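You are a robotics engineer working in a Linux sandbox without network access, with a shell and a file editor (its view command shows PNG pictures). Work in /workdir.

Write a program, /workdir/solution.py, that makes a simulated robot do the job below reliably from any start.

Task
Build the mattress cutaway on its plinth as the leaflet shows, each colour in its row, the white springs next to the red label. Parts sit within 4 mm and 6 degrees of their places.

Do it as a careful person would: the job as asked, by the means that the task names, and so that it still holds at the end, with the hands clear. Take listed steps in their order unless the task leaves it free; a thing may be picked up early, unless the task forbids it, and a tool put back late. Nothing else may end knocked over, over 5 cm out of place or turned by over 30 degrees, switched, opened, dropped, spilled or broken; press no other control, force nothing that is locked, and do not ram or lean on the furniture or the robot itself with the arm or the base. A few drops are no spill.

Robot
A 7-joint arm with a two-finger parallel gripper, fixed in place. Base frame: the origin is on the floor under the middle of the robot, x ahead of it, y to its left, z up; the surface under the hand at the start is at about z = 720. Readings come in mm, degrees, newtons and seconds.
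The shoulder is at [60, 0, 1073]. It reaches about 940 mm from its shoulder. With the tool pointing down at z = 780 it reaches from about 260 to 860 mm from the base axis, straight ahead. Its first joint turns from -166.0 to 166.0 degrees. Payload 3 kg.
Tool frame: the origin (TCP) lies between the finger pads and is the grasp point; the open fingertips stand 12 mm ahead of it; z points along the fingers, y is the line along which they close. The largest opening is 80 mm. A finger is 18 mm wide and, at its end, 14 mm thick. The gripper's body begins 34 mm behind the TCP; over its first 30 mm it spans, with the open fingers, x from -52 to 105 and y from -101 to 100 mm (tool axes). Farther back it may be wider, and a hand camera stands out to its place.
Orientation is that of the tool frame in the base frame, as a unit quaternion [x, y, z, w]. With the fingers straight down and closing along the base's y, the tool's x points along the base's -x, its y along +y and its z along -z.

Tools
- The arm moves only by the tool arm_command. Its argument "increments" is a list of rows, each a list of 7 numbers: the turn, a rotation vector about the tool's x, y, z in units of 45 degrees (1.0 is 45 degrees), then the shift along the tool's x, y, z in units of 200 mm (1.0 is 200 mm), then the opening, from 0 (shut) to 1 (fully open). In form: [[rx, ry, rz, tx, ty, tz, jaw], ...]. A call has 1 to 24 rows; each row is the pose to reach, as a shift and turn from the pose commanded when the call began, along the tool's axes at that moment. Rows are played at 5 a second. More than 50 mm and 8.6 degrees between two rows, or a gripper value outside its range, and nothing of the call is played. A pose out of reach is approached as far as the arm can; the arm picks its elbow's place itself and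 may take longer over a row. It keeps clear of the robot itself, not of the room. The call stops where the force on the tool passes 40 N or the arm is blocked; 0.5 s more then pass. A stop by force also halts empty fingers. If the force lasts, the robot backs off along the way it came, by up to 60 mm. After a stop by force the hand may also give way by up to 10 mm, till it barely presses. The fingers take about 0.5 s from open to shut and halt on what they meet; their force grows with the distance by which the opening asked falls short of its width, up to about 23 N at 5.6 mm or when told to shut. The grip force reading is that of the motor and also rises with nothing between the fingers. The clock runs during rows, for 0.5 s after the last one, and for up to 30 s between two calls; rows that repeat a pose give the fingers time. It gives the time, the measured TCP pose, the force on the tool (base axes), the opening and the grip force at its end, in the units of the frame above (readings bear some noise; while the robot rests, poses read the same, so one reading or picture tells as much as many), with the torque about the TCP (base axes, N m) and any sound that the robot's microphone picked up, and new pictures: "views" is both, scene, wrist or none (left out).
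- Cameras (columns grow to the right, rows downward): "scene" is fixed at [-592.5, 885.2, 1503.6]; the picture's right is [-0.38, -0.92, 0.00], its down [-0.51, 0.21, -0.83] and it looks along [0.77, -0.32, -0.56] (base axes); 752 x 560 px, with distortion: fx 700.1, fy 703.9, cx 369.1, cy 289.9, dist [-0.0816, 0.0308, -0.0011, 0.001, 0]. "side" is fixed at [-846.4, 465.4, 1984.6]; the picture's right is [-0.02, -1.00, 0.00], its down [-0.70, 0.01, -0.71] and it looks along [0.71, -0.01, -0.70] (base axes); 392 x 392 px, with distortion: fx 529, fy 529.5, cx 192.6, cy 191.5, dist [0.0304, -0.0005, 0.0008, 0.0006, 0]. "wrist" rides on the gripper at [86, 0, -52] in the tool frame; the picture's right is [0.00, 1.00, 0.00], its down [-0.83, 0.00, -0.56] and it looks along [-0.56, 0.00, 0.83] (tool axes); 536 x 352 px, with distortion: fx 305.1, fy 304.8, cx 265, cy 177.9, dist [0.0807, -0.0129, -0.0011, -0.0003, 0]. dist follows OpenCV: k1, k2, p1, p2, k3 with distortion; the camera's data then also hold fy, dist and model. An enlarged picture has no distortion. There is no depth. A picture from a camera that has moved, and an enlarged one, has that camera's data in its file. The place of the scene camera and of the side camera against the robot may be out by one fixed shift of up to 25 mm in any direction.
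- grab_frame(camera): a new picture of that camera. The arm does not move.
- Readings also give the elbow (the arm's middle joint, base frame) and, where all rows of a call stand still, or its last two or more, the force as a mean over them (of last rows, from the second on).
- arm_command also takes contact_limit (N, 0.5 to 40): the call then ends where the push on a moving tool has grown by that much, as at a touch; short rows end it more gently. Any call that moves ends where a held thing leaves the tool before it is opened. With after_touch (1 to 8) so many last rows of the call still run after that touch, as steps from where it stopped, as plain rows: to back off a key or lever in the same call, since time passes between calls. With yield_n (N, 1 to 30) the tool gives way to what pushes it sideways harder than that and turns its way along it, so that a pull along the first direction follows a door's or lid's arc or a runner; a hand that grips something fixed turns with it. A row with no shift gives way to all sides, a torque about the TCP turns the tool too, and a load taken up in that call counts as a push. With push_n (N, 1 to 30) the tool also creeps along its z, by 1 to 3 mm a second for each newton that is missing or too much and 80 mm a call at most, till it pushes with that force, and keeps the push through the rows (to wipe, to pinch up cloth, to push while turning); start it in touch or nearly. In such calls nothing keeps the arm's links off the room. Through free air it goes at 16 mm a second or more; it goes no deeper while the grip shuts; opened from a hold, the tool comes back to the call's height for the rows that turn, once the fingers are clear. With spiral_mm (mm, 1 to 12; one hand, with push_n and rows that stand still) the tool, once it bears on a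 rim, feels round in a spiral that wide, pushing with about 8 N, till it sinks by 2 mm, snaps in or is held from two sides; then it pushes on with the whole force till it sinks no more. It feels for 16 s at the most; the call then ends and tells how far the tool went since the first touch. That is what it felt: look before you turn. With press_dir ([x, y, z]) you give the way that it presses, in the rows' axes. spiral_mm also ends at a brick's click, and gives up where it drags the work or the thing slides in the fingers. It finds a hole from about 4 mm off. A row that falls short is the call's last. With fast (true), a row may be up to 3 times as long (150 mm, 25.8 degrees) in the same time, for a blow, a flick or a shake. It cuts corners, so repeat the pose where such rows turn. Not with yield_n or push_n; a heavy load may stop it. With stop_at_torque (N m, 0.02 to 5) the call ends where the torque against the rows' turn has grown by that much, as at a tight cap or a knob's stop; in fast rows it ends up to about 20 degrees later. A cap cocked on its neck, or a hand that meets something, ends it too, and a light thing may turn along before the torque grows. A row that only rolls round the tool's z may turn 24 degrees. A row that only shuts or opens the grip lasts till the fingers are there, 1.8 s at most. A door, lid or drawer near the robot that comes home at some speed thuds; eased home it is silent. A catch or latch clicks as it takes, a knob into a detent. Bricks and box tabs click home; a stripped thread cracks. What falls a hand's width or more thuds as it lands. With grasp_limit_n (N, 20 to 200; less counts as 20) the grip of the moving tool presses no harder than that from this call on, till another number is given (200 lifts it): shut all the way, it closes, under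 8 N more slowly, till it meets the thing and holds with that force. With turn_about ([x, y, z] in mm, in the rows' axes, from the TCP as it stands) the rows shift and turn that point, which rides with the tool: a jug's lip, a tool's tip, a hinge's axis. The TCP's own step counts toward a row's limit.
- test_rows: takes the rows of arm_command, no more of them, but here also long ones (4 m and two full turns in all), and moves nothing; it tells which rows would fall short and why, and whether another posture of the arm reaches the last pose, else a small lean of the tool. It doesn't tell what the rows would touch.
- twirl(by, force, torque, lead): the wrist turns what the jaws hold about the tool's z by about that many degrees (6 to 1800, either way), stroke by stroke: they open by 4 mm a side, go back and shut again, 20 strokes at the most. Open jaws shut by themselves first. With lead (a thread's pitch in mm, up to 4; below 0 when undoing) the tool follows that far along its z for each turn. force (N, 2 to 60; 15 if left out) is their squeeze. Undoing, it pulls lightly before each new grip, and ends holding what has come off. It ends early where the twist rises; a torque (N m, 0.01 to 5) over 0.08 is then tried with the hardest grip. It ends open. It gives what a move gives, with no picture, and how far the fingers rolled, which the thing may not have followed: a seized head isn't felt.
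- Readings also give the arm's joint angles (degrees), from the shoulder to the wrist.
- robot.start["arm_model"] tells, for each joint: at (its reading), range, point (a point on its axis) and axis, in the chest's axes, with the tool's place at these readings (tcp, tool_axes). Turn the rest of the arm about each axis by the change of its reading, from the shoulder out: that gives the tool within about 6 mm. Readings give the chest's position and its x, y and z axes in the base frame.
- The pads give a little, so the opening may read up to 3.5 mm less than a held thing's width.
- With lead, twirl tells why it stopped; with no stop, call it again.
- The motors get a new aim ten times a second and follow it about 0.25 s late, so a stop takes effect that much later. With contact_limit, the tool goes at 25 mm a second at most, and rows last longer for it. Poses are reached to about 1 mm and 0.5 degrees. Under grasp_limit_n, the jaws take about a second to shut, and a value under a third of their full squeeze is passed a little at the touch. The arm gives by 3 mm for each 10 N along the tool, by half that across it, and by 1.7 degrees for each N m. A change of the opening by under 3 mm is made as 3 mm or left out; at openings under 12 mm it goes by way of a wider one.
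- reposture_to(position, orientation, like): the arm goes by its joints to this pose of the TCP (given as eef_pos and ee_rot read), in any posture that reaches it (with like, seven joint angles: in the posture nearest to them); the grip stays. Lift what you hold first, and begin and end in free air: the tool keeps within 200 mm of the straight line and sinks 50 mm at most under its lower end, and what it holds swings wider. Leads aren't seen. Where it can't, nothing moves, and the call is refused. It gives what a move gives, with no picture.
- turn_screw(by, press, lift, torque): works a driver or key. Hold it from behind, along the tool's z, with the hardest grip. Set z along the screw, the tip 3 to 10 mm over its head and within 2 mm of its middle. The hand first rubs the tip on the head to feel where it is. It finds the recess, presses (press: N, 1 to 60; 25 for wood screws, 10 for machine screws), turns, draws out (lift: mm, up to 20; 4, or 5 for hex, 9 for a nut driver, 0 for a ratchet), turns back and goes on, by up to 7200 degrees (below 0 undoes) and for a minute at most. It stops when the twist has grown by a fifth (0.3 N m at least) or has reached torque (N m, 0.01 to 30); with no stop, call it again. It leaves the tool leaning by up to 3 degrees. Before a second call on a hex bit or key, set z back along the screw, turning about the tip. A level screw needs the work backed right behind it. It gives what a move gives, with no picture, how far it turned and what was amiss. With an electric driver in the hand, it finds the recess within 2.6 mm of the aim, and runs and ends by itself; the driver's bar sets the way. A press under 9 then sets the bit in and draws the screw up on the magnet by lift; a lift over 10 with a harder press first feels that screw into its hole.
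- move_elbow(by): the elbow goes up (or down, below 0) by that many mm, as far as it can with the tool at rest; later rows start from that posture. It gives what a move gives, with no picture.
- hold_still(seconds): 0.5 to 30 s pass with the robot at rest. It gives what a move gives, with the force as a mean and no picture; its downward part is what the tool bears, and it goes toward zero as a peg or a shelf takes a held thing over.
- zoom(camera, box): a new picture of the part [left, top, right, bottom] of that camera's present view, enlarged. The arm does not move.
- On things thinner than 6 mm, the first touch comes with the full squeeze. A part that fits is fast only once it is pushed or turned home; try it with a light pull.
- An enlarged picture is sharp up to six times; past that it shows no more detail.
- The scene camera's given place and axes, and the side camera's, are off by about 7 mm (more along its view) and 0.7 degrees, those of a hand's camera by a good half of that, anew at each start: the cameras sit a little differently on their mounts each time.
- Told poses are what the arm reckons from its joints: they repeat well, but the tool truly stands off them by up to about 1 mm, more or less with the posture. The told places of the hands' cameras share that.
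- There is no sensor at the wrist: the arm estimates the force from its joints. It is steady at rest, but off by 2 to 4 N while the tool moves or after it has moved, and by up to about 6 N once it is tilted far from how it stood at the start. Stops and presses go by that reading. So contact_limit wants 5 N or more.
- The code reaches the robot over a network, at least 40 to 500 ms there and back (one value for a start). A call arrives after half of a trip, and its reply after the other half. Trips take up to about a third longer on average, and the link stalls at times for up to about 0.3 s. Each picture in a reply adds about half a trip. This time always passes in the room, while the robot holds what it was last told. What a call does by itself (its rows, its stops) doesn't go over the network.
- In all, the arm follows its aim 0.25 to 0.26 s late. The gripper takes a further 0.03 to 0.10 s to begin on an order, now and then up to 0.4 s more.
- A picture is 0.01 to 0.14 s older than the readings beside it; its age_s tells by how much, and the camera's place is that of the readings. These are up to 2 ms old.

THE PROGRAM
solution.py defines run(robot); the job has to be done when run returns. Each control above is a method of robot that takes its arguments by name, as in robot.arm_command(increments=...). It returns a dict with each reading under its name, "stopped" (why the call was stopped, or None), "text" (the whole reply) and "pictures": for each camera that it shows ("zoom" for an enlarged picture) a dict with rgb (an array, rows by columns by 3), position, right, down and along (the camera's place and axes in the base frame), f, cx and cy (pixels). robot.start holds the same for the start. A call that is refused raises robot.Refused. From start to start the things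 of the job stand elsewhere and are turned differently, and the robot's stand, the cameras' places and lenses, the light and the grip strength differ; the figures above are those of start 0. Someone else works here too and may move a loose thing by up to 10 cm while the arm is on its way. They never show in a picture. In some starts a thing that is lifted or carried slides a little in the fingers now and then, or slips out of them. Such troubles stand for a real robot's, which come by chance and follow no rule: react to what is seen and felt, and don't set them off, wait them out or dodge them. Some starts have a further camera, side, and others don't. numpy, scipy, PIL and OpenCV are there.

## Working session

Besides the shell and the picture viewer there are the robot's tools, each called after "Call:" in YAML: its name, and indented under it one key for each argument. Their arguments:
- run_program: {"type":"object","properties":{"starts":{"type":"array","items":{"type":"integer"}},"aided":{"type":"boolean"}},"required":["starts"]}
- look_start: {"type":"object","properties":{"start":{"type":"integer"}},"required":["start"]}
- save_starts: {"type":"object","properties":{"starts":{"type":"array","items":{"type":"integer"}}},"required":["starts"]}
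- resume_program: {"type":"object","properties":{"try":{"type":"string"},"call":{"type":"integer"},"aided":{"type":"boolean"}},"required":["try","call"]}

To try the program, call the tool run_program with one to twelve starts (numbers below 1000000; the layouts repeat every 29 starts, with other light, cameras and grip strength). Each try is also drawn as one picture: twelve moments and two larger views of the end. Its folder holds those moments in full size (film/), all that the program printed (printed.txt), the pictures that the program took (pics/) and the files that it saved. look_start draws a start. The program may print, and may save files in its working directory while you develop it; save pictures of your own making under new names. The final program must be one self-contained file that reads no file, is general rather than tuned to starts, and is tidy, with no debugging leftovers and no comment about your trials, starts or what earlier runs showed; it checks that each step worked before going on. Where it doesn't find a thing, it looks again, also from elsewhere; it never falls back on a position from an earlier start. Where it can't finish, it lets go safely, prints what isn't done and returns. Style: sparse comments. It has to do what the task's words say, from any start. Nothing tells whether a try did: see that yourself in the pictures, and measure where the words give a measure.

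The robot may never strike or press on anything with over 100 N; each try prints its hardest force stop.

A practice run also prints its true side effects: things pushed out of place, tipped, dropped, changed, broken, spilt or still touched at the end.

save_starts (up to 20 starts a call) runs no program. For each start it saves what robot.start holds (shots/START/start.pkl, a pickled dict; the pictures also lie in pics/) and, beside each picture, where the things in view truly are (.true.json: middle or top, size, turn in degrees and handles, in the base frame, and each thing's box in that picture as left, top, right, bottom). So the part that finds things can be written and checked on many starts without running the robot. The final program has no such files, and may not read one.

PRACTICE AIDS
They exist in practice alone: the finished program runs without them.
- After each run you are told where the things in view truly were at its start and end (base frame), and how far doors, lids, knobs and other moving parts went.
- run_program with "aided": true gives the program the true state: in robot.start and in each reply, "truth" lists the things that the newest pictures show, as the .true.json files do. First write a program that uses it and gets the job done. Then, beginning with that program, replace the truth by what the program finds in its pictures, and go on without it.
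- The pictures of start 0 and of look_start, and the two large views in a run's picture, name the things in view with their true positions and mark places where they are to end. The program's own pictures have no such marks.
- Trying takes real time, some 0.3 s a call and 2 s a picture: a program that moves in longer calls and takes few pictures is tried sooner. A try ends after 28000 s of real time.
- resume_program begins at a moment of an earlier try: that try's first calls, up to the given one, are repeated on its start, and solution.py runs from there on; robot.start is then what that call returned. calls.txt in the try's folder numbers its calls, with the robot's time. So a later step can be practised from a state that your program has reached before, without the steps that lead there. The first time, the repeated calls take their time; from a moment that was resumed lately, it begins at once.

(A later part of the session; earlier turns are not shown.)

Call:
run_program:
  starts: [1,3,13,32]
  aided: true

```text
start 1: the program ran to its end; ended at 575 s after 268 calls; force stops 0; side effects: none; picture: runs/014_start1/film.png
truly, at the start (base frame, mm): sample plinth middle [425.0, 448.0, 736.0], turned 140.0 degrees; pocket spring middle [159.0, 641.0, 762.0], turned 161.0 degrees; pocket spring middle [42.0, 611.0, 762.0], turned 17.0 degrees; pocket spring middle [307.0, 627.0, 762.0], turned 111.0 degrees; pocket spring middle [202.0, 416.0, 762.0], turned -157.0 degrees; pocket spring middle [187.0, 804.0, 762.0], turned -157.0 degrees; pocket spring middle [234.0, 528.0, 762.0], turned -87.0 degrees; pocket spring middle [236.0, 684.0, 762.0], turned -1.0 degrees; pocket spring middle [115.0, 532.0, 762.0], turned -58.0 degrees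; pocket spring middle [92.0, 692.0, 762.0], turned 120.0 degrees; foam edge rail middle [749.0, 89.0, 762.0], turned -97.0 degrees; foam edge rail middle [916.0, 237.0, 762.0], turned -180.0 degrees; foam strip middle [543.0, 163.0, 731.0], turned -31.0 degrees; foam strip middle [630.0, 259.0, 731.0], turned -44.0 degrees; foam strip middle [346.0, 298.0, 731.0], turned 139.0 degrees; quilted top panel middle [760.0, 383.0, 738.0], turned -7.0 degrees
truly, at the end (base frame, mm): sample plinth middle [425.0, 448.0, 736.0], turned 140.0 degrees; pocket spring middle [417.0, 526.0, 784.0], turned -142.0 degrees; pocket spring middle [500.0, 454.0, 784.0], turned -17.0 degrees; pocket spring middle [460.0, 491.0, 784.0], turned 116.0 degrees; pocket spring middle [383.0, 484.0, 784.0], turned -127.0 degrees; pocket spring middle [426.0, 450.0, 784.0], turned -148.0 degrees; pocket spring middle [467.0, 414.0, 784.0], turned -87.0 degrees; pocket spring middle [431.0, 372.0, 784.0], turned 7.0 degrees; pocket spring middle [390.0, 408.0, 784.0], turned -71.0 degrees; pocket spring middle [349.0, 442.0, 784.0], turned 113.0 degrees; foam edge rail middle [499.0, 388.0, 784.0], turned -39.0 degrees; foam edge rail middle [351.0, 510.0, 784.0], turned 141.0 degrees; foam strip middle [543.0, 163.0, 731.0], turned -31.0 degrees; foam strip middle [630.0, 259.0, 731.0], turned -44.0 degrees; foam strip middle [347.0, 296.0, 731.0], turned 138.0 degrees; quilted top panel middle [760.0, 383.0, 738.0], turned -7.0 degrees
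Looking again: the fingers did not close on the teal part
Looking again: the fingers did not close on the teal part
Looking again: the fingers did not close on the teal part
Looking again: no room to grasp the teal part
Looking again: no room to grasp the teal part
Looking again: no room to grasp the teal part
Looking again: no room to grasp the teal part
Looking again: no room to grasp the teal part
Looking again: no room to grasp the teal part
Looking again: no room to grasp the teal part
Looking again: no room to grasp the teal part
Looking again: no room to grasp the teal part
Looking again: no room to grasp the teal part
Looking again: no room to grasp the teal part
Looking again: no room to grasp the teal part
Looking again: no room to grasp the teal part
Looking again: no room to grasp the teal part
Looking again: no room to grasp the teal part
Looking again: no room to grasp the teal part
Looking again: no room to grasp the teal part
Looking again: no room to grasp the teal part
Looking again: no room to grasp the teal part
Looking again: no room to grasp the teal part
Looking again: no room to grasp the teal part
Looking again: no room to grasp the teal part
Looking again: no room to grasp the teal part
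Looking again: no room to grasp the teal part
Looking again: no room to grasp the teal part
Looking again: no room to grasp the teal part
Looking again: no room to grasp the teal part
Looking again: no room to grasp the teal part
Looking again: no room to grasp the teal part
Looking again: no room to grasp the teal part
Looking again: no room to grasp the teal part
Looking again: no room to grasp the teal part
Looking again: no room to grasp the teal part
Looking again: no room to grasp the teal part
Looking again: no room to grasp the teal part
Looking again: no room to grasp the teal part
Looking again: no room to grasp the teal part
Looking again: no room to grasp the teal part
Looking again: no room to grasp the teal part
Looking again: no room to grasp the teal part
Looking again: no room to grasp the teal part
Looking again: no room to grasp the teal part
Looking again: no room to grasp the teal part
Looking again: no room to grasp the teal part
Looking again: no room to grasp the teal part
Looking again: no room to grasp the teal part
calls 269 robot s 574 cpu 59

start 3: the program ran to its end; ended at 652 s after 252 calls; force stops 0; side effects: none; picture: runs/014_start3/film.png
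truly, at the start (base frame, mm): sample plinth middle [453.0, 297.0, 736.0], turned 29.0 degrees; pocket spring middle [415.0, 606.0, 762.0], turned -11.0 degrees; pocket spring middle [338.0, 669.0, 762.0], turned -22.0 degrees; pocket spring middle [555.0, 514.0, 762.0], turned 1.0 degrees; pocket spring middle [321.0, 490.0, 762.0], turned 124.0 degrees; pocket spring middle [488.0, 603.0, 762.0], turned -106.0 degrees; pocket spring middle [473.0, 518.0, 762.0], turned 135.0 degrees; pocket spring middle [575.0, 616.0, 762.0], turned 70.0 degrees; pocket spring middle [313.0, 590.0, 762.0], turned 22.0 degrees; pocket spring middle [436.0, 699.0, 762.0], turned 68.0 degrees; foam edge rail middle [454.0, -216.0, 762.0], turned 31.0 degrees; foam edge rail middle [615.0, -225.0, 762.0], turned 97.0 degrees; foam strip middle [390.0, 27.0, 731.0], turned -89.0 degrees; foam strip middle [505.0, 21.0, 731.0], turned -75.0 degrees; foam strip middle [311.0, -18.0, 731.0], turned -90.0 degrees; quilted top panel middle [694.0, -51.0, 738.0], turned -108.0 degrees
truly, at the end (base frame, mm): sample plinth middle [453.0, 297.0, 736.0], turned 29.0 degrees; pocket spring middle [478.0, 250.0, 784.0], turned -53.0 degrees; pocket spring middle [525.0, 278.0, 784.0], turned -70.0 degrees; pocket spring middle [430.0, 225.0, 784.0], turned -100.0 degrees; pocket spring middle [426.0, 345.0, 784.0], turned 49.0 degrees; pocket spring middle [380.0, 319.0, 784.0], turned -39.0 degrees; pocket spring middle [474.0, 370.0, 784.0], turned 54.0 degrees; foam edge rail middle [537.0, 344.0, 784.0], turned -151.0 degrees; foam edge rail middle [368.0, 252.0, 784.0], turned -152.0 degrees; foam strip middle [479.0, 250.0, 838.0], turned -151.0 degrees; foam strip middle [453.0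, 297.0, 838.0], turned -151.0 degrees; foam strip middle [427.0, 344.0, 838.0], turned -151.0 degrees; quilted top panel middle [442.0, 322.0, 867.0], turned -151.0 degrees; mattress cutaway leaflet middle [748.0, 310.0, 853.0], turned -90.0 degrees
calls 253 robot s 650 cpu 39

start 13: the program ran to its end; ended at 694 s after 340 calls; force stops 0; side effects: none; picture: runs/014_start13/film.png
truly, at the start (base frame, mm): sample plinth middle [422.0, 319.0, 736.0], turned 33.0 degrees; pocket spring middle [162.0, 489.0, 762.0], turned 125.0 degrees; pocket spring middle [36.0, 505.0, 762.0], turned 95.0 degrees; pocket spring middle [345.0, 508.0, 762.0], turned 55.0 degrees; pocket spring middle [192.0, 376.0, 762.0], turned 179.0 degrees; pocket spring middle [268.0, 711.0, 762.0], turned 64.0 degrees; pocket spring middle [268.0, 434.0, 762.0], turned -133.0 degrees; pocket spring middle [271.0, 575.0, 762.0], turned 43.0 degrees; pocket spring middle [115.0, 434.0, 762.0], turned 37.0 degrees; pocket spring middle [138.0, 590.0, 762.0], turned 74.0 degrees; foam edge rail middle [813.0, 25.0, 762.0], turned -40.0 degrees; foam edge rail middle [746.0, 55.0, 762.0], turned -52.0 degrees; foam strip middle [569.0, 61.0, 731.0], turned -45.0 degrees; foam strip middle [626.0, 162.0, 731.0], turned -39.0 degrees; foam strip middle [525.0, 4.0, 731.0], turned -46.0 degrees; quilted top panel middle [769.0, 270.0, 738.0], turned 66.0 degrees
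truly, at the end (base frame, mm): sample plinth middle [422.0, 319.0, 736.0], turned 33.0 degrees; pocket spring middle [436.0, 395.0, 784.0], turned -33.0 degrees; pocket spring middle [392.0, 365.0, 784.0], turned -2.0 degrees; pocket spring middle [348.0, 335.0, 784.0], turned -3.0 degrees; foam edge rail middle [343.0, 266.0, 784.0], turned 33.0 degrees; foam edge rail middle [503.0, 371.0, 784.0], turned 33.0 degrees; foam strip middle [452.0, 276.0, 838.0], turned -147.0 degrees; foam strip middle [422.0, 320.0, 838.0], turned -146.0 degrees; foam strip middle [391.0, 365.0, 838.0], turned -146.0 degrees; quilted top panel middle [769.0, 270.0, 738.0], turned 66.0 degrees
Looking again: no room to grasp the pink part
Looking again: no room to grasp the pink part
Looking again: no room to grasp the pink part
Looking again: no room to grasp the pink part
Looking again: no room to grasp the pink part
Looking again: no room to grasp the pink part
Looking again: no room to grasp the pink part
Looking again: no room to grasp the pink part
Looking again: no room to grasp the pink part
Looking again: no room to grasp the pink part
Looking again: no room to grasp the pink part
Looking again: no room to grasp the pink part
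Looking again: no room to grasp the pink part
Looking again: no room to grasp the pink part
Looking again: no room to grasp the pink part
Looking again: no room to grasp the pink part
Looking again: no room to grasp the pink part
Looking again: no room to grasp the pink part
Looking again: no room to grasp the pink part
Looking again: no room to grasp the pink part
Looking again: no room to grasp the pink part
Looking again: no room to grasp the pink part
Looking again: no room to grasp the pink part
Looking again: no room to grasp the pink part
Looking again: no room to grasp the pink part
Looking again: no room to grasp the pink part
Looking again: no room to grasp the pink part
Looking again: no room to grasp the pink part
Looking again: no room to grasp the pink part
Looking again: no room to grasp the pink part
Looking again: no room to grasp the pink part
Looking again: no room to grasp the pink part
Looking again: no room to grasp the pink part
Looking again: no room to grasp the pink part
Looking again: no room to grasp the pink part
Looking again: no room to grasp the pink part
Looking again: no room to grasp the pink part
Looking again: no room to grasp the pink part
Looking again: no room to grasp the pink part
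Looking again: no room to grasp the pink part
Looking again: no room to grasp the pink part
Looking again: no room to grasp the pink part
Looking again: no room to grasp the pink part
Looking again: no room to grasp the pink part
Looking again: no room to grasp the pink part
Looking again: no room to grasp the pink part
calls 341 robot s 693 cpu 52

start 32: the program ran to its end; ended at 609 s after 295 calls; force stops 0; side effects: none; picture: runs/014_start32/film.png
truly, at the start (base frame, mm): sample plinth middle [453.0, 297.0, 736.0], turned 29.0 degrees; pocket spring middle [415.0, 606.0, 762.0], turned -11.0 degrees; pocket spring middle [338.0, 669.0, 762.0], turned -22.0 degrees; pocket spring middle [555.0, 514.0, 762.0], turned 1.0 degrees; pocket spring middle [321.0, 490.0, 762.0], turned 124.0 degrees; pocket spring middle [488.0, 603.0, 762.0], turned -106.0 degrees; pocket spring middle [473.0, 518.0, 762.0], turned 135.0 degrees; pocket spring middle [575.0, 616.0, 762.0], turned 70.0 degrees; pocket spring middle [313.0, 590.0, 762.0], turned 22.0 degrees; pocket spring middle [436.0, 699.0, 762.0], turned 68.0 degrees; foam edge rail middle [454.0, -216.0, 762.0], turned 31.0 degrees; foam edge rail middle [615.0, -225.0, 762.0], turned 97.0 degrees; foam strip middle [390.0, 27.0, 731.0], turned -89.0 degrees; foam strip middle [505.0, 21.0, 731.0], turned -75.0 degrees; foam strip middle [311.0, -18.0, 731.0], turned -90.0 degrees; quilted top panel middle [694.0, -51.0, 738.0], turned -108.0 degrees
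truly, at the end (base frame, mm): sample plinth middle [453.0, 297.0, 736.0], turned 29.0 degrees; pocket spring middle [475.0, 369.0, 784.0], turned -153.0 degrees; pocket spring middle [380.0, 319.0, 784.0], turned -39.0 degrees; pocket spring middle [428.0, 344.0, 784.0], turned 15.0 degrees; foam edge rail middle [538.0, 342.0, 784.0], turned -151.0 degrees; foam edge rail middle [369.0, 251.0, 784.0], turned -151.0 degrees; foam strip middle [480.0, 249.0, 838.0], turned -151.0 degrees; foam strip middle [453.0, 297.0, 838.0], turned -151.0 degrees; foam strip middle [428.0, 345.0, 838.0], turned -151.0 degrees; quilted top panel middle [694.0, -51.0, 738.0], turned -108.0 degrees
Looking again: no room to grasp the panel part
Looking again: no room to grasp the panel part
Looking again: no room to grasp the panel part
Looking again: no room to grasp the panel part
Looking again: no room to grasp the panel part
Looking again: no room to grasp the panel part
Looking again: no room to grasp the panel part
Looking again: no room to grasp the panel part
Looking again: no room to grasp the panel part
Looking again: no room to grasp the panel part
Looking again: no room to grasp the panel part
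Looking again: no room to grasp the panel part
Looking again: no room to grasp the panel part
Looking again: no room to grasp the panel part
Looking again: no room to grasp the panel part
Looking again: no room to grasp the panel part
Looking again: no room to grasp the panel part
Looking again: no room to grasp the panel part
Looking again: no room to grasp the panel part
Looking again: no room to grasp the panel part
Looking again: no room to grasp the panel part
Looking again: no room to grasp the panel part
Looking again: no room to grasp the panel part
Looking again: no room to grasp the panel part
Looking again: no room to grasp the panel part
Looking again: no room to grasp the panel part
Looking again: no room to grasp the panel part
Looking again: no room to grasp the panel part
Looking again: no room to grasp the panel part
Looking again: no room to grasp the panel part
Looking again: no room to grasp the panel part
Looking again: no room to grasp the panel part
Looking again: no room to grasp the panel part
Looking again: no room to grasp the panel part
Looking again: no room to grasp the panel part
Looking again: no room to grasp the panel part
Looking again: no room to grasp the panel part
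Looking again: no room to grasp the panel part
Looking again: no room to grasp the panel part
Looking again: no room to grasp the panel part
Looking again: no room to grasp the panel part
Looking again: no room to grasp the panel part
Looking again: no room to grasp the panel part
Looking again: no room to grasp the panel part
Looking again: no room to grasp the panel part
Looking again: no room to grasp the panel part
calls 296 robot s 608 cpu 38
```

```bash
cd /workdir; ls; ls runs | tail -20; wc -l src/*.py dev/*.py; cat dev/build.sh
```

```text
dev
pics
runs
shots
solution.py
src
start0
006_start2
009_start3
010_start3
011_start2
012_start1
012_start16
012_start2
012_start3
013_start1
013_start13
013_start24
013_start25
013_start26
013_start28
013_start3
013_start8
014_start1
014_start13
014_start3
014_start32
  164 src/a_geom.py
  194 src/b_vision.py
  218 src/c_scene.py
  122 src/d_arm.py
  203 src/e_plan.py
  296 src/f_job.py
   54 dev/col.py
   25 dev/core.py
   18 dev/e1.py
   11 dev/e2.py
   35 dev/e3.py
   25 dev/e4.py
   15 dev/geo.py
   49 dev/lib0.py
   10 dev/mont.py
    7 dev/rec.py
   31 dev/rp.py
    8 dev/show.py
   24 dev/stats.py
   20 dev/t1.py
   17 dev/t2.py
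   19 dev/t3.py
   12 dev/t4.py
   13 dev/t5.py
    9 dev/t6.py
   22 dev/t7.py
    8 dev/t8.py
   10 dev/top.py
   76 dev/wrap.py
 1715 total
#!/bin/bash
cd /workdir; cat src/[a-y]_*.py > solution.py
for f in "$@"; do cat dev/$f.py >> solution.py; done
python3 -c "import ast;ast.parse(open('/workdir/solution.py').read())" && wc -l solution.py
```

```bash
cd /workdir; cat src/a_geom.py src/b_vision.py
```

```text
"""Builds the mattress cutaway: rails, spring rows, foam strips, quilted panel. Units: mm, radians."""
from functools import cached_property
from itertools import product

import cv2
import numpy as np
from scipy.optimize import least_squares
from scipy.spatial.transform import Rotation

rad, deg, norm = np.radians, np.degrees, np.linalg.norm
UP = np.array([0.0, 0.0, 1.0])
TABLE = 720.0
FLOOR = TABLE + 22.0
DECK = FLOOR + 85.0
PITCH = 54.0
SHOULDER = np.array([60.0, 0.0, 1073.0])
CAMERA = np.array([86.0, 0.0, -52.0])
SPRINGS = ("green", "blue", "white")
STRIPS = ("teal", "cream", "pink")


# ---------------------------------------------------------------- geometry

def unit(angle):
    return np.array([np.cos(angle), np.sin(angle), 0.0])


def turn(rotvec):
    return cv2.Rodrigues(np.array(rotvec, float))[0]


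def wrap(angle, period=2 * np.pi):
    return (angle + period / 2) % period - period / 2


def heading(v):
    return np.arctan2(v[1], v[0])


def azimuth(p):
    return heading(p - SHOULDER)


def angle_between(A, B):
    return np.arccos(np.clip((np.trace(A.T @ B) - 1) / 2, -1, 1))


class Pose:
    def __init__(self, p=(0, 0, 0), R=np.eye(3)):
        self.p, self.R = np.array(p, float), np.array(R, float)

    def __call__(self, points):
        return np.asarray(points) @ self.R.T + self.p

    def __mul__(self, other):
        return Pose(self(other.p), self.R @ other.R)

    def __add__(self, shift):
        return Pose(self.p + shift, self.R)

    def local(self, points):
        return (np.asarray(points) - self.p) @ self.R

    def inverse(self):
        return Pose(-self.p @ self.R, self.R.T)

    def nudged(self, step):
        return Pose(self.p + step[:3], turn(step[3:]) @ self.R)

    def at_height(self, z):
        return Pose([*self.p[:2], z], self.R)

    @property
    def yaw(self):
        return heading(self.R[:, 0])


def level(x, y, z, yaw=0.0):
    return Pose((x, y, z), turn(UP * yaw))


class Solid:
    """A box or an upright cylinder, with points along its edges and the normals of the faces that meet there."""

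    def __init__(self, half, colour=None, at=Pose(), round_=False, rim=1.0):
        self.half, self.colour, self.at, self.round = np.array(half, float), colour, at, round_
        x, y, z = self.half
        if round_:
            ring = np.array([unit(a) * x for a in np.arange(36) * np.pi / 18])
        else:
            ring = np.array([[x, y, 0], [-x, y, 0], [-x, -y, 0], [x, -y, 0]])
        sides = np.roll(ring, -1, 0) - ring
        out = np.cross(sides, UP) / norm(sides, axis=1)[:, None]
        rows = []
        for i, corner in enumerate(ring):
            n = int(np.ceil(norm(sides[i]) / 5))
            for k in (np.arange(n) + 0.5) / n:
                for s in (1, -1):
                    rows.append([(corner + sides[i] * k) * rim + UP * s * z, sides[i] / norm(sides[i]), out[i], UP * s])
            n = int(2 * z / 5)
            for k in (np.arange(n) + 0.5) / max(n, 1):
                rows.append([corner + UP * z * (2 * k - 1), UP, out[i], out[i - 1]])
        self.points, self.along, self.face_a, self.face_b = np.array(rows).transpose(1, 0, 2)

    def outline(self, eye):
        """Points, directions and outward normals of the silhouette seen from eye, in the owner's frame."""
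        ray = self.at.local(eye) - self.points
        keep = ((ray * self.face_a).sum(1) > 0) != ((ray * self.face_b).sum(1) > 0)
        out = np.cross(ray[keep], self.along[keep])
        out *= np.sign((out * self.points[keep]).sum(1))[:, None] / norm(out, axis=1)[:, None]
        return self.at(self.points[keep]), self.along[keep] @ self.at.R.T, out @ self.at.R.T

    def distance(self, points):
        q = self.at.local(points)
        if self.round:
            d = np.stack([np.hypot(q[..., 0], q[..., 1]), np.abs(q[..., 2])], -1) - self.half[1:]
        else:
            d = np.abs(q) - self.half
        return norm(np.maximum(d, 0), axis=-1) + np.minimum(d.max(-1), 0)

    def hides(self, points, eye, pad):
        start = self.at.local(points)
        ray = self.at.local(eye) - start + 1e-9
        half = self.half + pad
        a, b = (-half - start) / ray, (half - start) / ray
        enter, leave = np.maximum(np.minimum(a, b).max(1), 0), np.maximum(a, b).min(1)
        hit = leave > enter
        if self.round:
            t = -(start[:, :2] * ray[:, :2]).sum(1) / (ray[:, :2] ** 2).sum(1)
            t = np.minimum(np.maximum(t, enter), leave)
            hit &= norm(start[:, :2] + t[:, None] * ray[:, :2], axis=1) < half[0]
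        return hit


SLOPE = turn([rad(60.0), 0, 0])
# The first solid is the body; those with a colour are what the camera looks for.
SHAPES = {
    "rail": [Solid((78, 12, 42.5), "yellow", rim=0.99)],
    "panel": [Solid((107, 53, 7.5)), Solid((105, 51, 0.5), "white", Pose((0, 0, 6))),
              Solid((16, 3, 11), "dark", Pose((0, 0, 18.5)))],
    "plinth": [Solid((124.7, 95.8, 8), "wood"), Solid((114.2, 84.9, 8), "grey", Pose((0, 0, 16)))],
    "leaflet": [Solid((210, 95, 1), None, Pose((0, 95, 0))),
                Solid((210, 149, 1), "paper", Pose(SLOPE @ [0, 149, 1], SLOPE))],
    **{c: [Solid((23.2, 23.2, 42.5), c, round_=True, rim=0.915)] for c in SPRINGS},
    **{c: [Solid((107, 26, 11), c, rim=0.995)] for c in STRIPS},
}
STOCK = {"rail": 2, "green": 3, "blue": 3, "white": 3, "teal": 1, "cream": 1, "pink": 1, "panel": 1}


class Thing:
    def __init__(self, kind, pose):
        self.kind, self.pose, self.solids = kind, pose, SHAPES[kind]
        self.half = self.solids[0].half
        self.colour = next(s.colour for s in self.solids if s.colour)

    def moved(self, pose):
        return Thing(self.kind, pose)

    def distance(self, points):
        q = self.pose.local(points)
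        return np.min([s.distance(q) for s in self.solids], 0)

    def skin(self):
        return self.pose(np.vstack([s.at(s.points) for s in self.solids]))


# ---------------------------------------------------------------- vision

def step(x):
    return np.clip(0.5 + x / 2, 0, 1)


def sample(image, uv):
    flat = np.ascontiguousarray(uv, np.float32).reshape(-1, 1, 2)
    parts = [cv2.remap(image, flat[i:i + 30000], None, cv2.INTER_LINEAR, borderMode=cv2.BORDER_REPLICATE)
             for i in range(0, len(flat), 30000)]
    return np.concatenate(parts).reshape(uv.shape[:-1] + image.shape[2:])


class Optics:
    """What is learned about the wrist camera: its shift, turn and scale on the mount, and its colour balance."""

    def __init__(self):
        self.mount = np.zeros(7)
        self.gain = np.ones(3)
        self.table_lightness = 50.0

    def balance(self, views, points):
        """Takes the blue bench top, which most of these points lie on, as the reference colour."""
        rgb = np.vstack([sample(cv2.blur(v.picture["rgb"], (5, 5)), v.project(points[v.shows(points)])) for v in views]) + 1.0
        blueness = np.log(rgb[:, 2] / rgb[:, 0])
        table = np.median(rgb[np.abs(blueness - np.percentile(blueness, 88) + 0.04) < 0.08], 0)
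        self.gain = np.array([100, 118, 142]) / table * table[1] / 118
        self.table_lightness = table[1] / 118 * 49


class View:
    def __init__(self, picture, tool, opening, optics):
        self.picture, self.tool, self.opening, self.optics = picture, tool, opening, optics
        axes = np.array([picture["right"], picture["down"], picture["along"]]).T
        self.told = Pose(picture["position"], Rotation.from_matrix(axes).as_matrix())
        self.size = np.array(picture["rgb"].shape[1::-1])
        self.fingers = [Solid((11, 20, 30), at=Pose((0, s * (opening / 2 + 18.5), -17))) for s in (1, -1)]
        self.masks = {}

    @cached_property
    def lab(self):
        gain = self.optics.gain
        rgb = np.minimum(self.picture["rgb"] * gain / 255, min(gain.min(), 1.0)).astype(np.float32)
        return cv2.GaussianBlur(cv2.cvtColor(rgb, cv2.COLOR_RGB2Lab), (0, 0), 0.8)

    def camera(self, mount=None):
        mount = self.optics.mount if mount is None else mount
        return self.told * Pose(mount[:3], turn(mount[3:6]))

    def project(self, points, mount=None):
        mount = self.optics.mount if mount is None else mount
        q, c = self.camera(mount).local(points) * [1, 1, 1 - mount[6]], self.picture
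        depth = np.maximum(q[..., 2], 1e-3)
        x, y = np.clip(q[..., 0] / depth, -1.5, 1.5), np.clip(q[..., 1] / depth, -1.5, 1.5)
        k1, k2, p1, p2, k3 = c.get("dist", np.zeros(5))
        r = x * x + y * y
        g = 1 + r * (k1 + r * (k2 + r * k3))
        x, y = x * g + 2 * p1 * x * y + p2 * (r + 2 * x * x), y * g + 2 * p2 * x * y + p1 * (r + 2 * y * y)
        return np.stack([c["f"] * x + c["cx"], c.get("fy", c["f"]) * y + c["cy"]], -1)

    def shows(self, points, things=(), pad=1.5):
        uv, eye = self.project(points), self.camera().p
        seen = ((uv > 4) & (uv < self.size - 5)).all(1)
        for frame, solids in [(self.tool, self.fingers)] + [(t.pose, t.solids) for t in things]:
            for solid in solids:
                seen &= ~solid.hides(frame.local(points), frame.local(eye), pad)
        return seen

    def glance(self, colour, points):
        """A colour's strength at these points, and which of them lie in the picture and clear of the fingers."""
        uv = self.project(points)
        left, right = self.project(self.tool([[10, s * (self.opening / 2 - 2), 14] for s in (-1, 1)]))
        clear = (uv[..., 1] < left[1] - 3) | ((uv[..., 0] > left[0]) & (uv[..., 0] < right[0]))
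        return sample(self.mask(colour), uv), clear & ((uv > 1) & (uv < self.size - 2)).all(-1)

    def mask(self, colour):
        """How much each pixel looks like a colour, 0 to 1."""
        if colour not in self.masks:
            L, a, b = cv2.split(self.lab)
            bright = L / self.optics.table_lightness
            neutral = lambda: step((7 - np.abs(a)) / 2) * step((8 - b) / 3) * step((b + 6 + 0.05 * L) / 2.5)
            rule = {
                "green": lambda: step((-a - 7 - 0.17 * L) / 3) * step((b - 2) / 3) * step((35 - b) / 4),
                "blue": lambda: step((-b - 14.5 - 0.14 * L) / 3) * step((a + 12) / 3),
                "white": lambda: neutral() * step((bright - 1.0) / 0.35),
                "paper": lambda: step((8 - np.abs(a)) / 2) * step((14 - np.abs(b - 4)) / 3) * step((bright - 1.15) / 0.2),
                "bench": lambda: (step((-b - 3 - 0.08 * L) / 2) * step((6 - np.abs(a + 1)) / 2)
                                  * (1 - self.mask("blue"))),
                "grey": lambda: neutral() * step((1.65 - bright) / 0.2),
                "yellow": lambda: step((b - 2 * np.maximum(a, 0) - 13 - 0.2 * L) / 4),
                "teal": lambda: step((-a - 5 - 0.1 * L) / 3) * step((-b - 0.5) / 3),
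                "pink": lambda: step((a - 7) / 2.5) * step((11 - b) / 4),
                "cream": lambda: (step((b - 4) / 3) * step((30 - b) / 4) * step((5 - a) / 2) * step((a + 10) / 2)
                                  * step((bright - 0.85) / 0.4)),
                "wood": lambda: step((a - 1.5) / 2) * step((b - 6) / 4),
                "red": lambda: step((a - 19) / 5) * step((b - 5) / 4),
                "dark": lambda: step((1.1 - bright) / 0.3),
            }[colour]
            self.masks[colour] = rule().astype(np.float32)
        return self.masks[colour]


class Edges:
    """Where a view shows the outline of a thing, searched within reach (mm) of where its pose puts it."""

    def __init__(self, view, thing, others, reach):
        self.view, self.expected = view, 0
        eye, found = view.camera().p, []
        for solid in thing.solids:
            if solid.colour is None:
                continue
            points, along, out = solid.outline(thing.pose.local(eye))
            seen = view.shows(thing.pose(points), others)
            for other in thing.solids:
                if other is not solid and other.colour:
                    seen &= ~other.hides(points + out, thing.pose.local(eye), -0.5)
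            if seen.any():
                self.expected += seen.sum()
                found.append(self.search(thing.pose, points[seen], along[seen], out[seen], solid.colour, reach))
        empty = [np.zeros((0, 3)), np.zeros((0, 2)), np.zeros((0, 2)), np.zeros(0)]
        self.points, self.normals, self.pixels, self.scale = [np.concatenate(x) for x in zip(empty, *found)]

    def search(self, pose, points, along, out, colour, reach):
        view = self.view
        uv = view.project(pose(points))
        tangent = view.project(pose(points + along)) - uv
        tangent /= norm(tangent, axis=1)[:, None] + 1e-9
        normal = tangent[:, ::-1] * [1, -1]
        scale = ((view.project(pose(points + out)) - uv) * normal).sum(1)
        normal, scale = normal * np.sign(scale)[:, None], np.abs(scale) + 1e-6
        span = np.maximum(reach * scale, 2.0)
        t = np.arange(-np.ceil(span.max()) - 4, np.ceil(span.max()) + 4.1, 0.5)
        line = uv[:, None] + t[:, None] * normal[:, None]
        lab = sum(sample(view.lab, line + k * tangent[:, None]) for k in (-1.5, 0, 1.5)) / 3 * [0.7, 1, 1]
        mask = sample(view.mask(colour), line)
        slope = norm(lab[:, 8:-4] - lab[:, 4:-8], axis=2)
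        inside, outside = np.maximum(mask[:, :-12], mask[:, 2:-10]), mask[:, 12:]
        t = t[6:-6]
        merit = np.sqrt(slope) * inside * (1 - 0.7 * outside) * (1 - 0.4 * (t / span[:, None]) ** 2)
        merit[np.abs(t) > span[:, None]] = 0
        rows, best = np.arange(len(uv)), merit.argmax(1)
        good = merit[rows, best] > 0.5
        for _ in range(3):
            best = np.clip(best, 1, len(t) - 2)
            best += np.argmax([slope[rows, best + k] for k in (-1, 0, 1)], 0) - 1
        best = np.clip(best, 1, len(t) - 2)
        left, mid, right = (slope[rows, best + k] for k in (-1, 0, 1))
        good &= (mid >= left) & (mid >= right) & (mid > 2.5)
        offset = t[best] + 0.25 * (right - left) / np.maximum(2 * mid - left - right, 1e-6)
        return points[good], normal[good], (uv + offset[:, None] * normal)[good], scale[good]

    def errors(self, pose, mount=None):
        """Distances (mm) from the outline at this pose out to the edges that were found."""
        return ((self.pixels - self.view.project(pose(self.points), mount)) * self.normals).sum(1) / self.scale


FLAT = np.eye(6)[[0, 1, 5]] * [1, 1, 1, 0.01, 0.01, 0.01]
FREE = np.eye(6) * [1, 1, 1, 0.01, 0.01, 0.01]


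def fit(thing, views, others, reaches=(8, 4, 2), freedom=FLAT):
    """Fits a thing's outline. Gives its pose, the share of the outline that agrees, and how many points do."""
    pose = thing.pose
    for reach in reaches:
        edges = [Edges(v, thing.moved(pose), others, reach) for v in views]
        if sum(len(e.points) for e in edges) < 8:
            return pose, 0.0, 0

        def errors(x):
            return np.concatenate([e.errors(pose.nudged(x @ freedom)) for e in edges] + [x * 0.1])

        x = least_squares(errors, np.zeros(len(freedom)), loss="cauchy", f_scale=0.2 + reach / 5, max_nfev=15).x
        pose = pose.nudged(x @ freedom)
    agree = sum((np.abs(e.errors(pose)) < 1.2 + 0.7 / e.scale).sum() for e in edges)
    return pose, agree / sum(e.expected for e in edges), agree


def calibrate(plinth, views, others):
    """Fits the camera's mount together with the plinth, seen from several sides."""
    optics, spread = views[0].optics, np.array([5, 5, 8, 0.01, 0.01, 0.01, 0.008])
    for reach in (14, 8, 5, 3, 2):
        edges = [Edges(v, plinth, others, reach) for v in views]
        soft = 0.2 + reach / 6

        def errors(x):
            pose, mount = plinth.pose.nudged(x[:3] @ FLAT), x[3:] * spread
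            e = np.concatenate([e.errors(pose, mount) * np.minimum(e.scale, 1) for e in edges])
            return np.r_[np.sign(e) * soft * np.sqrt(np.log1p((e / soft) ** 2)), x[3:]]

        x = least_squares(errors, np.r_[0, 0, 0, optics.mount / spread], max_nfev=20).x
        plinth.pose, optics.mount = plinth.pose.nudged(x[:3] @ FLAT), x[3:] * spread
    return min((np.abs(e.errors(plinth.pose) * e.scale) < 1.5).sum() / max(e.expected, 1) for e in edges)
```

```bash
cd /workdir; cat src/c_scene.py
```

```text
# ---------------------------------------------------------------- the scene

SURE = 0.5
UPRIGHT, ON_SIDE, ON_FACE = np.eye(3), turn([0, np.pi / 2, 0]), turn([np.pi / 2, 0, 0])


def strength(views, colour, points):
    """Mean strength of a colour at these points over the views that show them, and the number of those."""
    glances = [v.glance(colour, points) for v in views]
    count = sum(seen.astype(int) for _, seen in glances)
    return sum(value * seen for value, seen in glances) / np.maximum(count, 1), count


def grid(centre, half, spacing):
    xs, ys = (np.arange(-h, h + 1, spacing) for h in half)
    return np.stack(np.meshgrid(xs, ys, [0.0]), -1)[:, :, 0] + centre


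def within_reach(low, high):
    """Points at table height between two azimuths."""
    points = grid(UP * TABLE + SHOULDER * [1, 1, 0], (900, 900), 12).reshape(-1, 3)
    away = points - SHOULDER
    radius, az = norm(away[:, :2], axis=1), np.arctan2(away[:, 1], away[:, 0])
    return points[(radius > 350) & (radius < 850) & (az > low) & (az < high)]


def bench_span(view):
    """The azimuths between which a fixed camera shows the bench."""
    points = within_reach(rad(-120), rad(120))
    points = points[view.shows(points)]
    view.optics.balance([view], points)
    blue = cv2.morphologyEx((view.mask("bench") > 0.5).astype(np.uint8), cv2.MORPH_OPEN, np.ones((7, 7)))
    points = points[sample(blue, view.project(points)) > 0]
    if len(points) < 100:
        return rad([-100, 100])
    az = np.array([azimuth(p) for p in points])
    return np.percentile(az[np.abs(az - np.median(az)) < rad(80)], [1, 99])


def contour(kind, rest):
    """Points round a resting thing: places, outward normals, and the heights of their lower and upper edges."""
    if kind == "leaflet":
        foot = [[x, 0, 0] for x in np.linspace(-195, 195, 12)]
        sides = [[s * 210, 0, 0] + SLOPE[:, 1] * k for s in (1, -1) for k in np.linspace(20, 200, 6)]
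        points = np.array(foot + sides)
        return points, np.repeat([[0, -1, 0], [1, 0, 0], [-1, 0, 0]], [12, 6, 6], 0), 0.0, 0.0
    x, y, z = np.abs(rest) @ SHAPES[kind][0].half
    if kind in SPRINGS and rest[2, 2] > 0.9:
        normals = np.array([unit(a) for a in np.arange(16) * np.pi / 8])
        return normals * (x - 1), normals, -z, z
    along, across = np.linspace(-0.85, 0.85, 7), np.linspace(-0.6, 0.6, 4)
    points = [[k * x, s * y, 0] for s in (1, -1) for k in along] + [[s * x, k * y, 0] for s in (1, -1) for k in across]
    normals = np.repeat([[0, 1, 0], [0, -1, 0], [1, 0, 0], [-1, 0, 0]], [7, 7, 4, 4], 0)
    z = z / 2 if kind in SPRINGS else z
    return np.array(points), normals, z if kind == "panel" else -z, z


def scan(kind, views, spots, rest, yaws, colours, band=6.0):
    """Rates each spot and yaw by colour inside the outline and none outside; gives distinct poses, best first."""
    points, normals, low, high = contour(kind, rest)
    scores = np.zeros((len(yaws), len(spots)))
    for i, yaw in enumerate(yaws):
        R = turn(UP * yaw)
        rim, out = spots[:, None] + points @ R.T, normals @ R.T
        total, count = 0.0, 0.0
        for view in views:
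            facing = ((view.camera().p - rim) * out).sum(-1) > 0
            edge = rim + np.where(facing, low, high)[..., None] * UP
            inner, outer = ([view.glance(c, edge + s * band * out) for c in colours] for s in (-1, 1))
            seen = inner[0][1] & outer[0][1]
            contrast = np.max([v for v, _ in inner], 0) - 0.8 * np.max([v for v, _ in outer], 0)
            total, count = total + (contrast * seen).sum(1), count + seen.sum(1)
        scores[i] = total / np.maximum(count + 2, 0.8 * len(points))
    best, poses = scores.max(0), []
    while len(poses) < 8 and best.max() > 0.3:
        k = best.argmax()
        poses.append((best[k], Pose(spots[k], turn(UP * yaws[scores[:, k].argmax()]) @ rest)))
        best[norm(spots - spots[k], axis=1) < 30] = 0
    return poses


class Scene:
    def __init__(self):
        self.bench, self.bench_half = None, None
        self.plinth, self.leaflet, self.parts = None, None, []

    def others(self, *without):
        return [t for t in [self.plinth, self.leaflet] + self.parts if t is not None and t not in without]

    def from_wall(self, points):
        return self.bench_half[1] - self.bench.local(points)[..., 1]

    def from_edge(self, points):
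        return (self.bench_half - np.abs(self.bench.local(points)[..., :2])).min(-1)

    def spots(self, z, spacing):
        points = self.bench(grid(0, self.bench_half + 130, spacing).reshape(-1, 3))
        points[:, 2] = z
        return points[self.from_wall(points) > -20]

    def find_bench(self, views):
        points = grid(np.array([0, 0, TABLE]), (1250, 1250), 6)
        blue = (strength(views, "bench", points)[0] > 0.6).astype(np.uint8)
        count, labels, stats, _ = cv2.connectedComponentsWithStats(cv2.morphologyEx(blue, cv2.MORPH_OPEN, np.ones((4, 4))))
        if count < 2:
            return False
        areas = stats[:, cv2.CC_STAT_AREA] * (np.arange(count) > 0)
        chosen = labels == areas.argmax()
        for label in np.flatnonzero(areas > 120):
            if np.ptp(points[labels == label], axis=0)[:2].min() > 70:
                chosen |= labels == label
        corners = cv2.boxPoints(cv2.minAreaRect(points[chosen][:, :2].astype(np.float32))).astype(float)
        centre, (short, long) = corners.mean(0), sorted(np.diff(corners[:3], axis=0), key=norm)
        self.bench = level(*centre, TABLE, heading(short * np.sign(short @ centre)) - np.pi / 2)
        self.bench_half = np.array([norm(long), norm(short)]) / 2 + 3
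        return True

    def find_leaflet(self, views):
        spots = self.spots(TABLE + 1, 12)
        behind = spots + self.bench.R @ SLOPE[:, 1] * 12
        spots = spots[(strength(views, "paper", behind)[0] > 0.4) & (self.from_wall(spots) > 100)]
        yaws = self.bench.yaw + rad(np.arange(-45, 46, 5))
        for _, pose in scan("leaflet", views, spots, UPRIGHT, yaws, ["paper"], 11)[:3] if len(spots) else []:
            pose, share, _ = fit(Thing("leaflet", pose), views, [], (14, 7, 4))
            if share > 0.25:
                self.leaflet = Thing("leaflet", pose)
                return True
        return False

    def find_plinth(self, views, spots, others):
        yaws = rad(np.arange(0, 180, 4))
        for _, pose in scan("plinth", views, spots, UPRIGHT, yaws, ["wood", "grey"])[:3] if len(spots) else []:
            pose, share, count = fit(Thing("plinth", pose), views, others, (10, 5, 3))
            if share > 0.45 and count > 60:
                return pose
        return None

    def face_label(self, views):
        """Turns the plinth's frame so that the red label lies on its -y side; tells if the label was plain to see."""
        red = []
        for side in (-1, 1):
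            ledge = self.plinth.pose([[x, side * y, 8] for x in np.linspace(-90, 90, 19) for y in (90, 93.5)])
            red.append(max(v.glance("red", ledge)[0] @ v.shows(ledge + UP, [self.plinth], 0) for v in views))
        if red[1] > red[0]:
            self.plinth.pose = self.plinth.pose * level(0, 0, 0, np.pi)
        return max(red) > 6 + 2 * min(red)

    def lacks(self, kind):
        return STOCK[kind] - sum(p.kind == kind for p in self.parts)

    def in_sight(self, thing, views):
        """The largest share of a thing's outline that one of the views should show."""
        solid = next(s for s in thing.solids if s.colour)
        outlines = [(v, thing.pose(solid.outline(thing.pose.local(v.camera().p))[0])) for v in views]
        return max(v.shows(points, self.others(thing)).sum() / max(len(points), 1) for v, points in outlines)

    def refit(self, thing, views):
        """Corrects a thing's pose if the views show it about there; gives the share of its outline that agrees."""
        pose, share, count = fit(thing, views, self.others(thing))
        if share > SURE and count > 20:
            thing.pose = pose
        return share if count > 20 else min(share, SURE)

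    def candidates(self, kind, views, rest=UPRIGHT, base=TABLE):
        """Unknown things of a kind that the views show resting this way on a surface at height base."""
        probe = Thing(kind, Pose())
        spots = self.spots(base + np.abs(rest[2]) @ probe.half, 5 if kind in SPRINGS else 7)
        spots = spots[strength(views, probe.colour, spots + UP)[0] > (0.25 if kind == "panel" else 0.45)]
        for thing in self.others():
            spots = spots[thing.distance(spots) > 5]
        spots = spots[self.leaflet.solids[0].distance(self.leaflet.pose.local(spots) * [1, 1, 0]) > 0]
        yaws = [0.0] if kind in SPRINGS and rest is UPRIGHT else rad(np.arange(0, 180, 6))
        found = []
        for score, pose in scan(kind, views, spots, rest, yaws, [probe.colour])[:STOCK[kind] + 2] if len(spots) else []:
            pose, share, count = fit(probe.moved(pose), views, self.others(), (9, 5, 3))
            if count > 15:
                found.append((score + share, probe.moved(pose)))
        return found

    def fits_in(self, thing):
        return all(t.distance(thing.skin()).min() > -6 for t in self.others())

    def find_parts(self, views, unseen=()):
        """Adds the parts that the views show and the scene lacks, or that have come from an unseen place nearby."""
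        kinds = [k for k in STOCK if self.lacks(k) or any(p.kind == k for p in unseen)]
        for merit, thing in sorted((c for k in kinds for c in self.candidates(k, views)), key=lambda c: -c[0]):
            if merit < 0.95 or not self.fits_in(thing):
                continue
            gone = [p for p in unseen if p.kind == thing.kind and p in self.parts and norm(p.pose.p - thing.pose.p) < 125]
            if gone and merit > 1.4 and not self.lacks(thing.kind):
                self.parts.remove(min(gone, key=lambda p: norm(p.pose.p - thing.pose.p)))
            if self.lacks(thing.kind):
                self.parts.append(thing)

    def follow(self, parts, views):
        """Corrects those of the parts that are in sight and finds again those that have moved; gives the sure ones."""
        unseen = [p for p in parts if self.in_sight(p, views) < 0.6]
        shares = {p: self.refit(p, views) for p in parts if p not in unseen}
        self.parts = [p for p in self.parts if shares.get(p, 1) > 0.3]
        self.find_parts(views, unseen)
        return [p for p in shares if shares[p] > SURE]

    def find_fallen(self, views):
        """Adds lacking parts that lie on their side, aslant or on top of other things."""
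        for kind in [k for k in STOCK if self.lacks(k)]:
            rests = [UPRIGHT] + [ON_SIDE] * (kind in SPRINGS or kind == "rail") + [ON_FACE] * (kind == "rail")
            found = []
            for rest in rests:
                for base in (TABLE, FLOOR + 5, DECK, DECK + 22):
                    for _, thing in sorted(self.candidates(kind, views, rest, base), key=lambda c: -c[0])[:2]:
                        level_share = fit(thing, views, self.others(), (2,))[1]
                        pose, share, _ = fit(thing, views, self.others(), (14, 9, 5, 3, 2), FREE)
                        found += [(level_share + 0.08 * (base == TABLE), thing), (share, thing.moved(pose))]
            for share, thing in sorted(found, key=lambda c: -c[0]):
                if share > SURE and self.lacks(kind) and self.fits_in(thing):
                    self.parts.append(thing)
```

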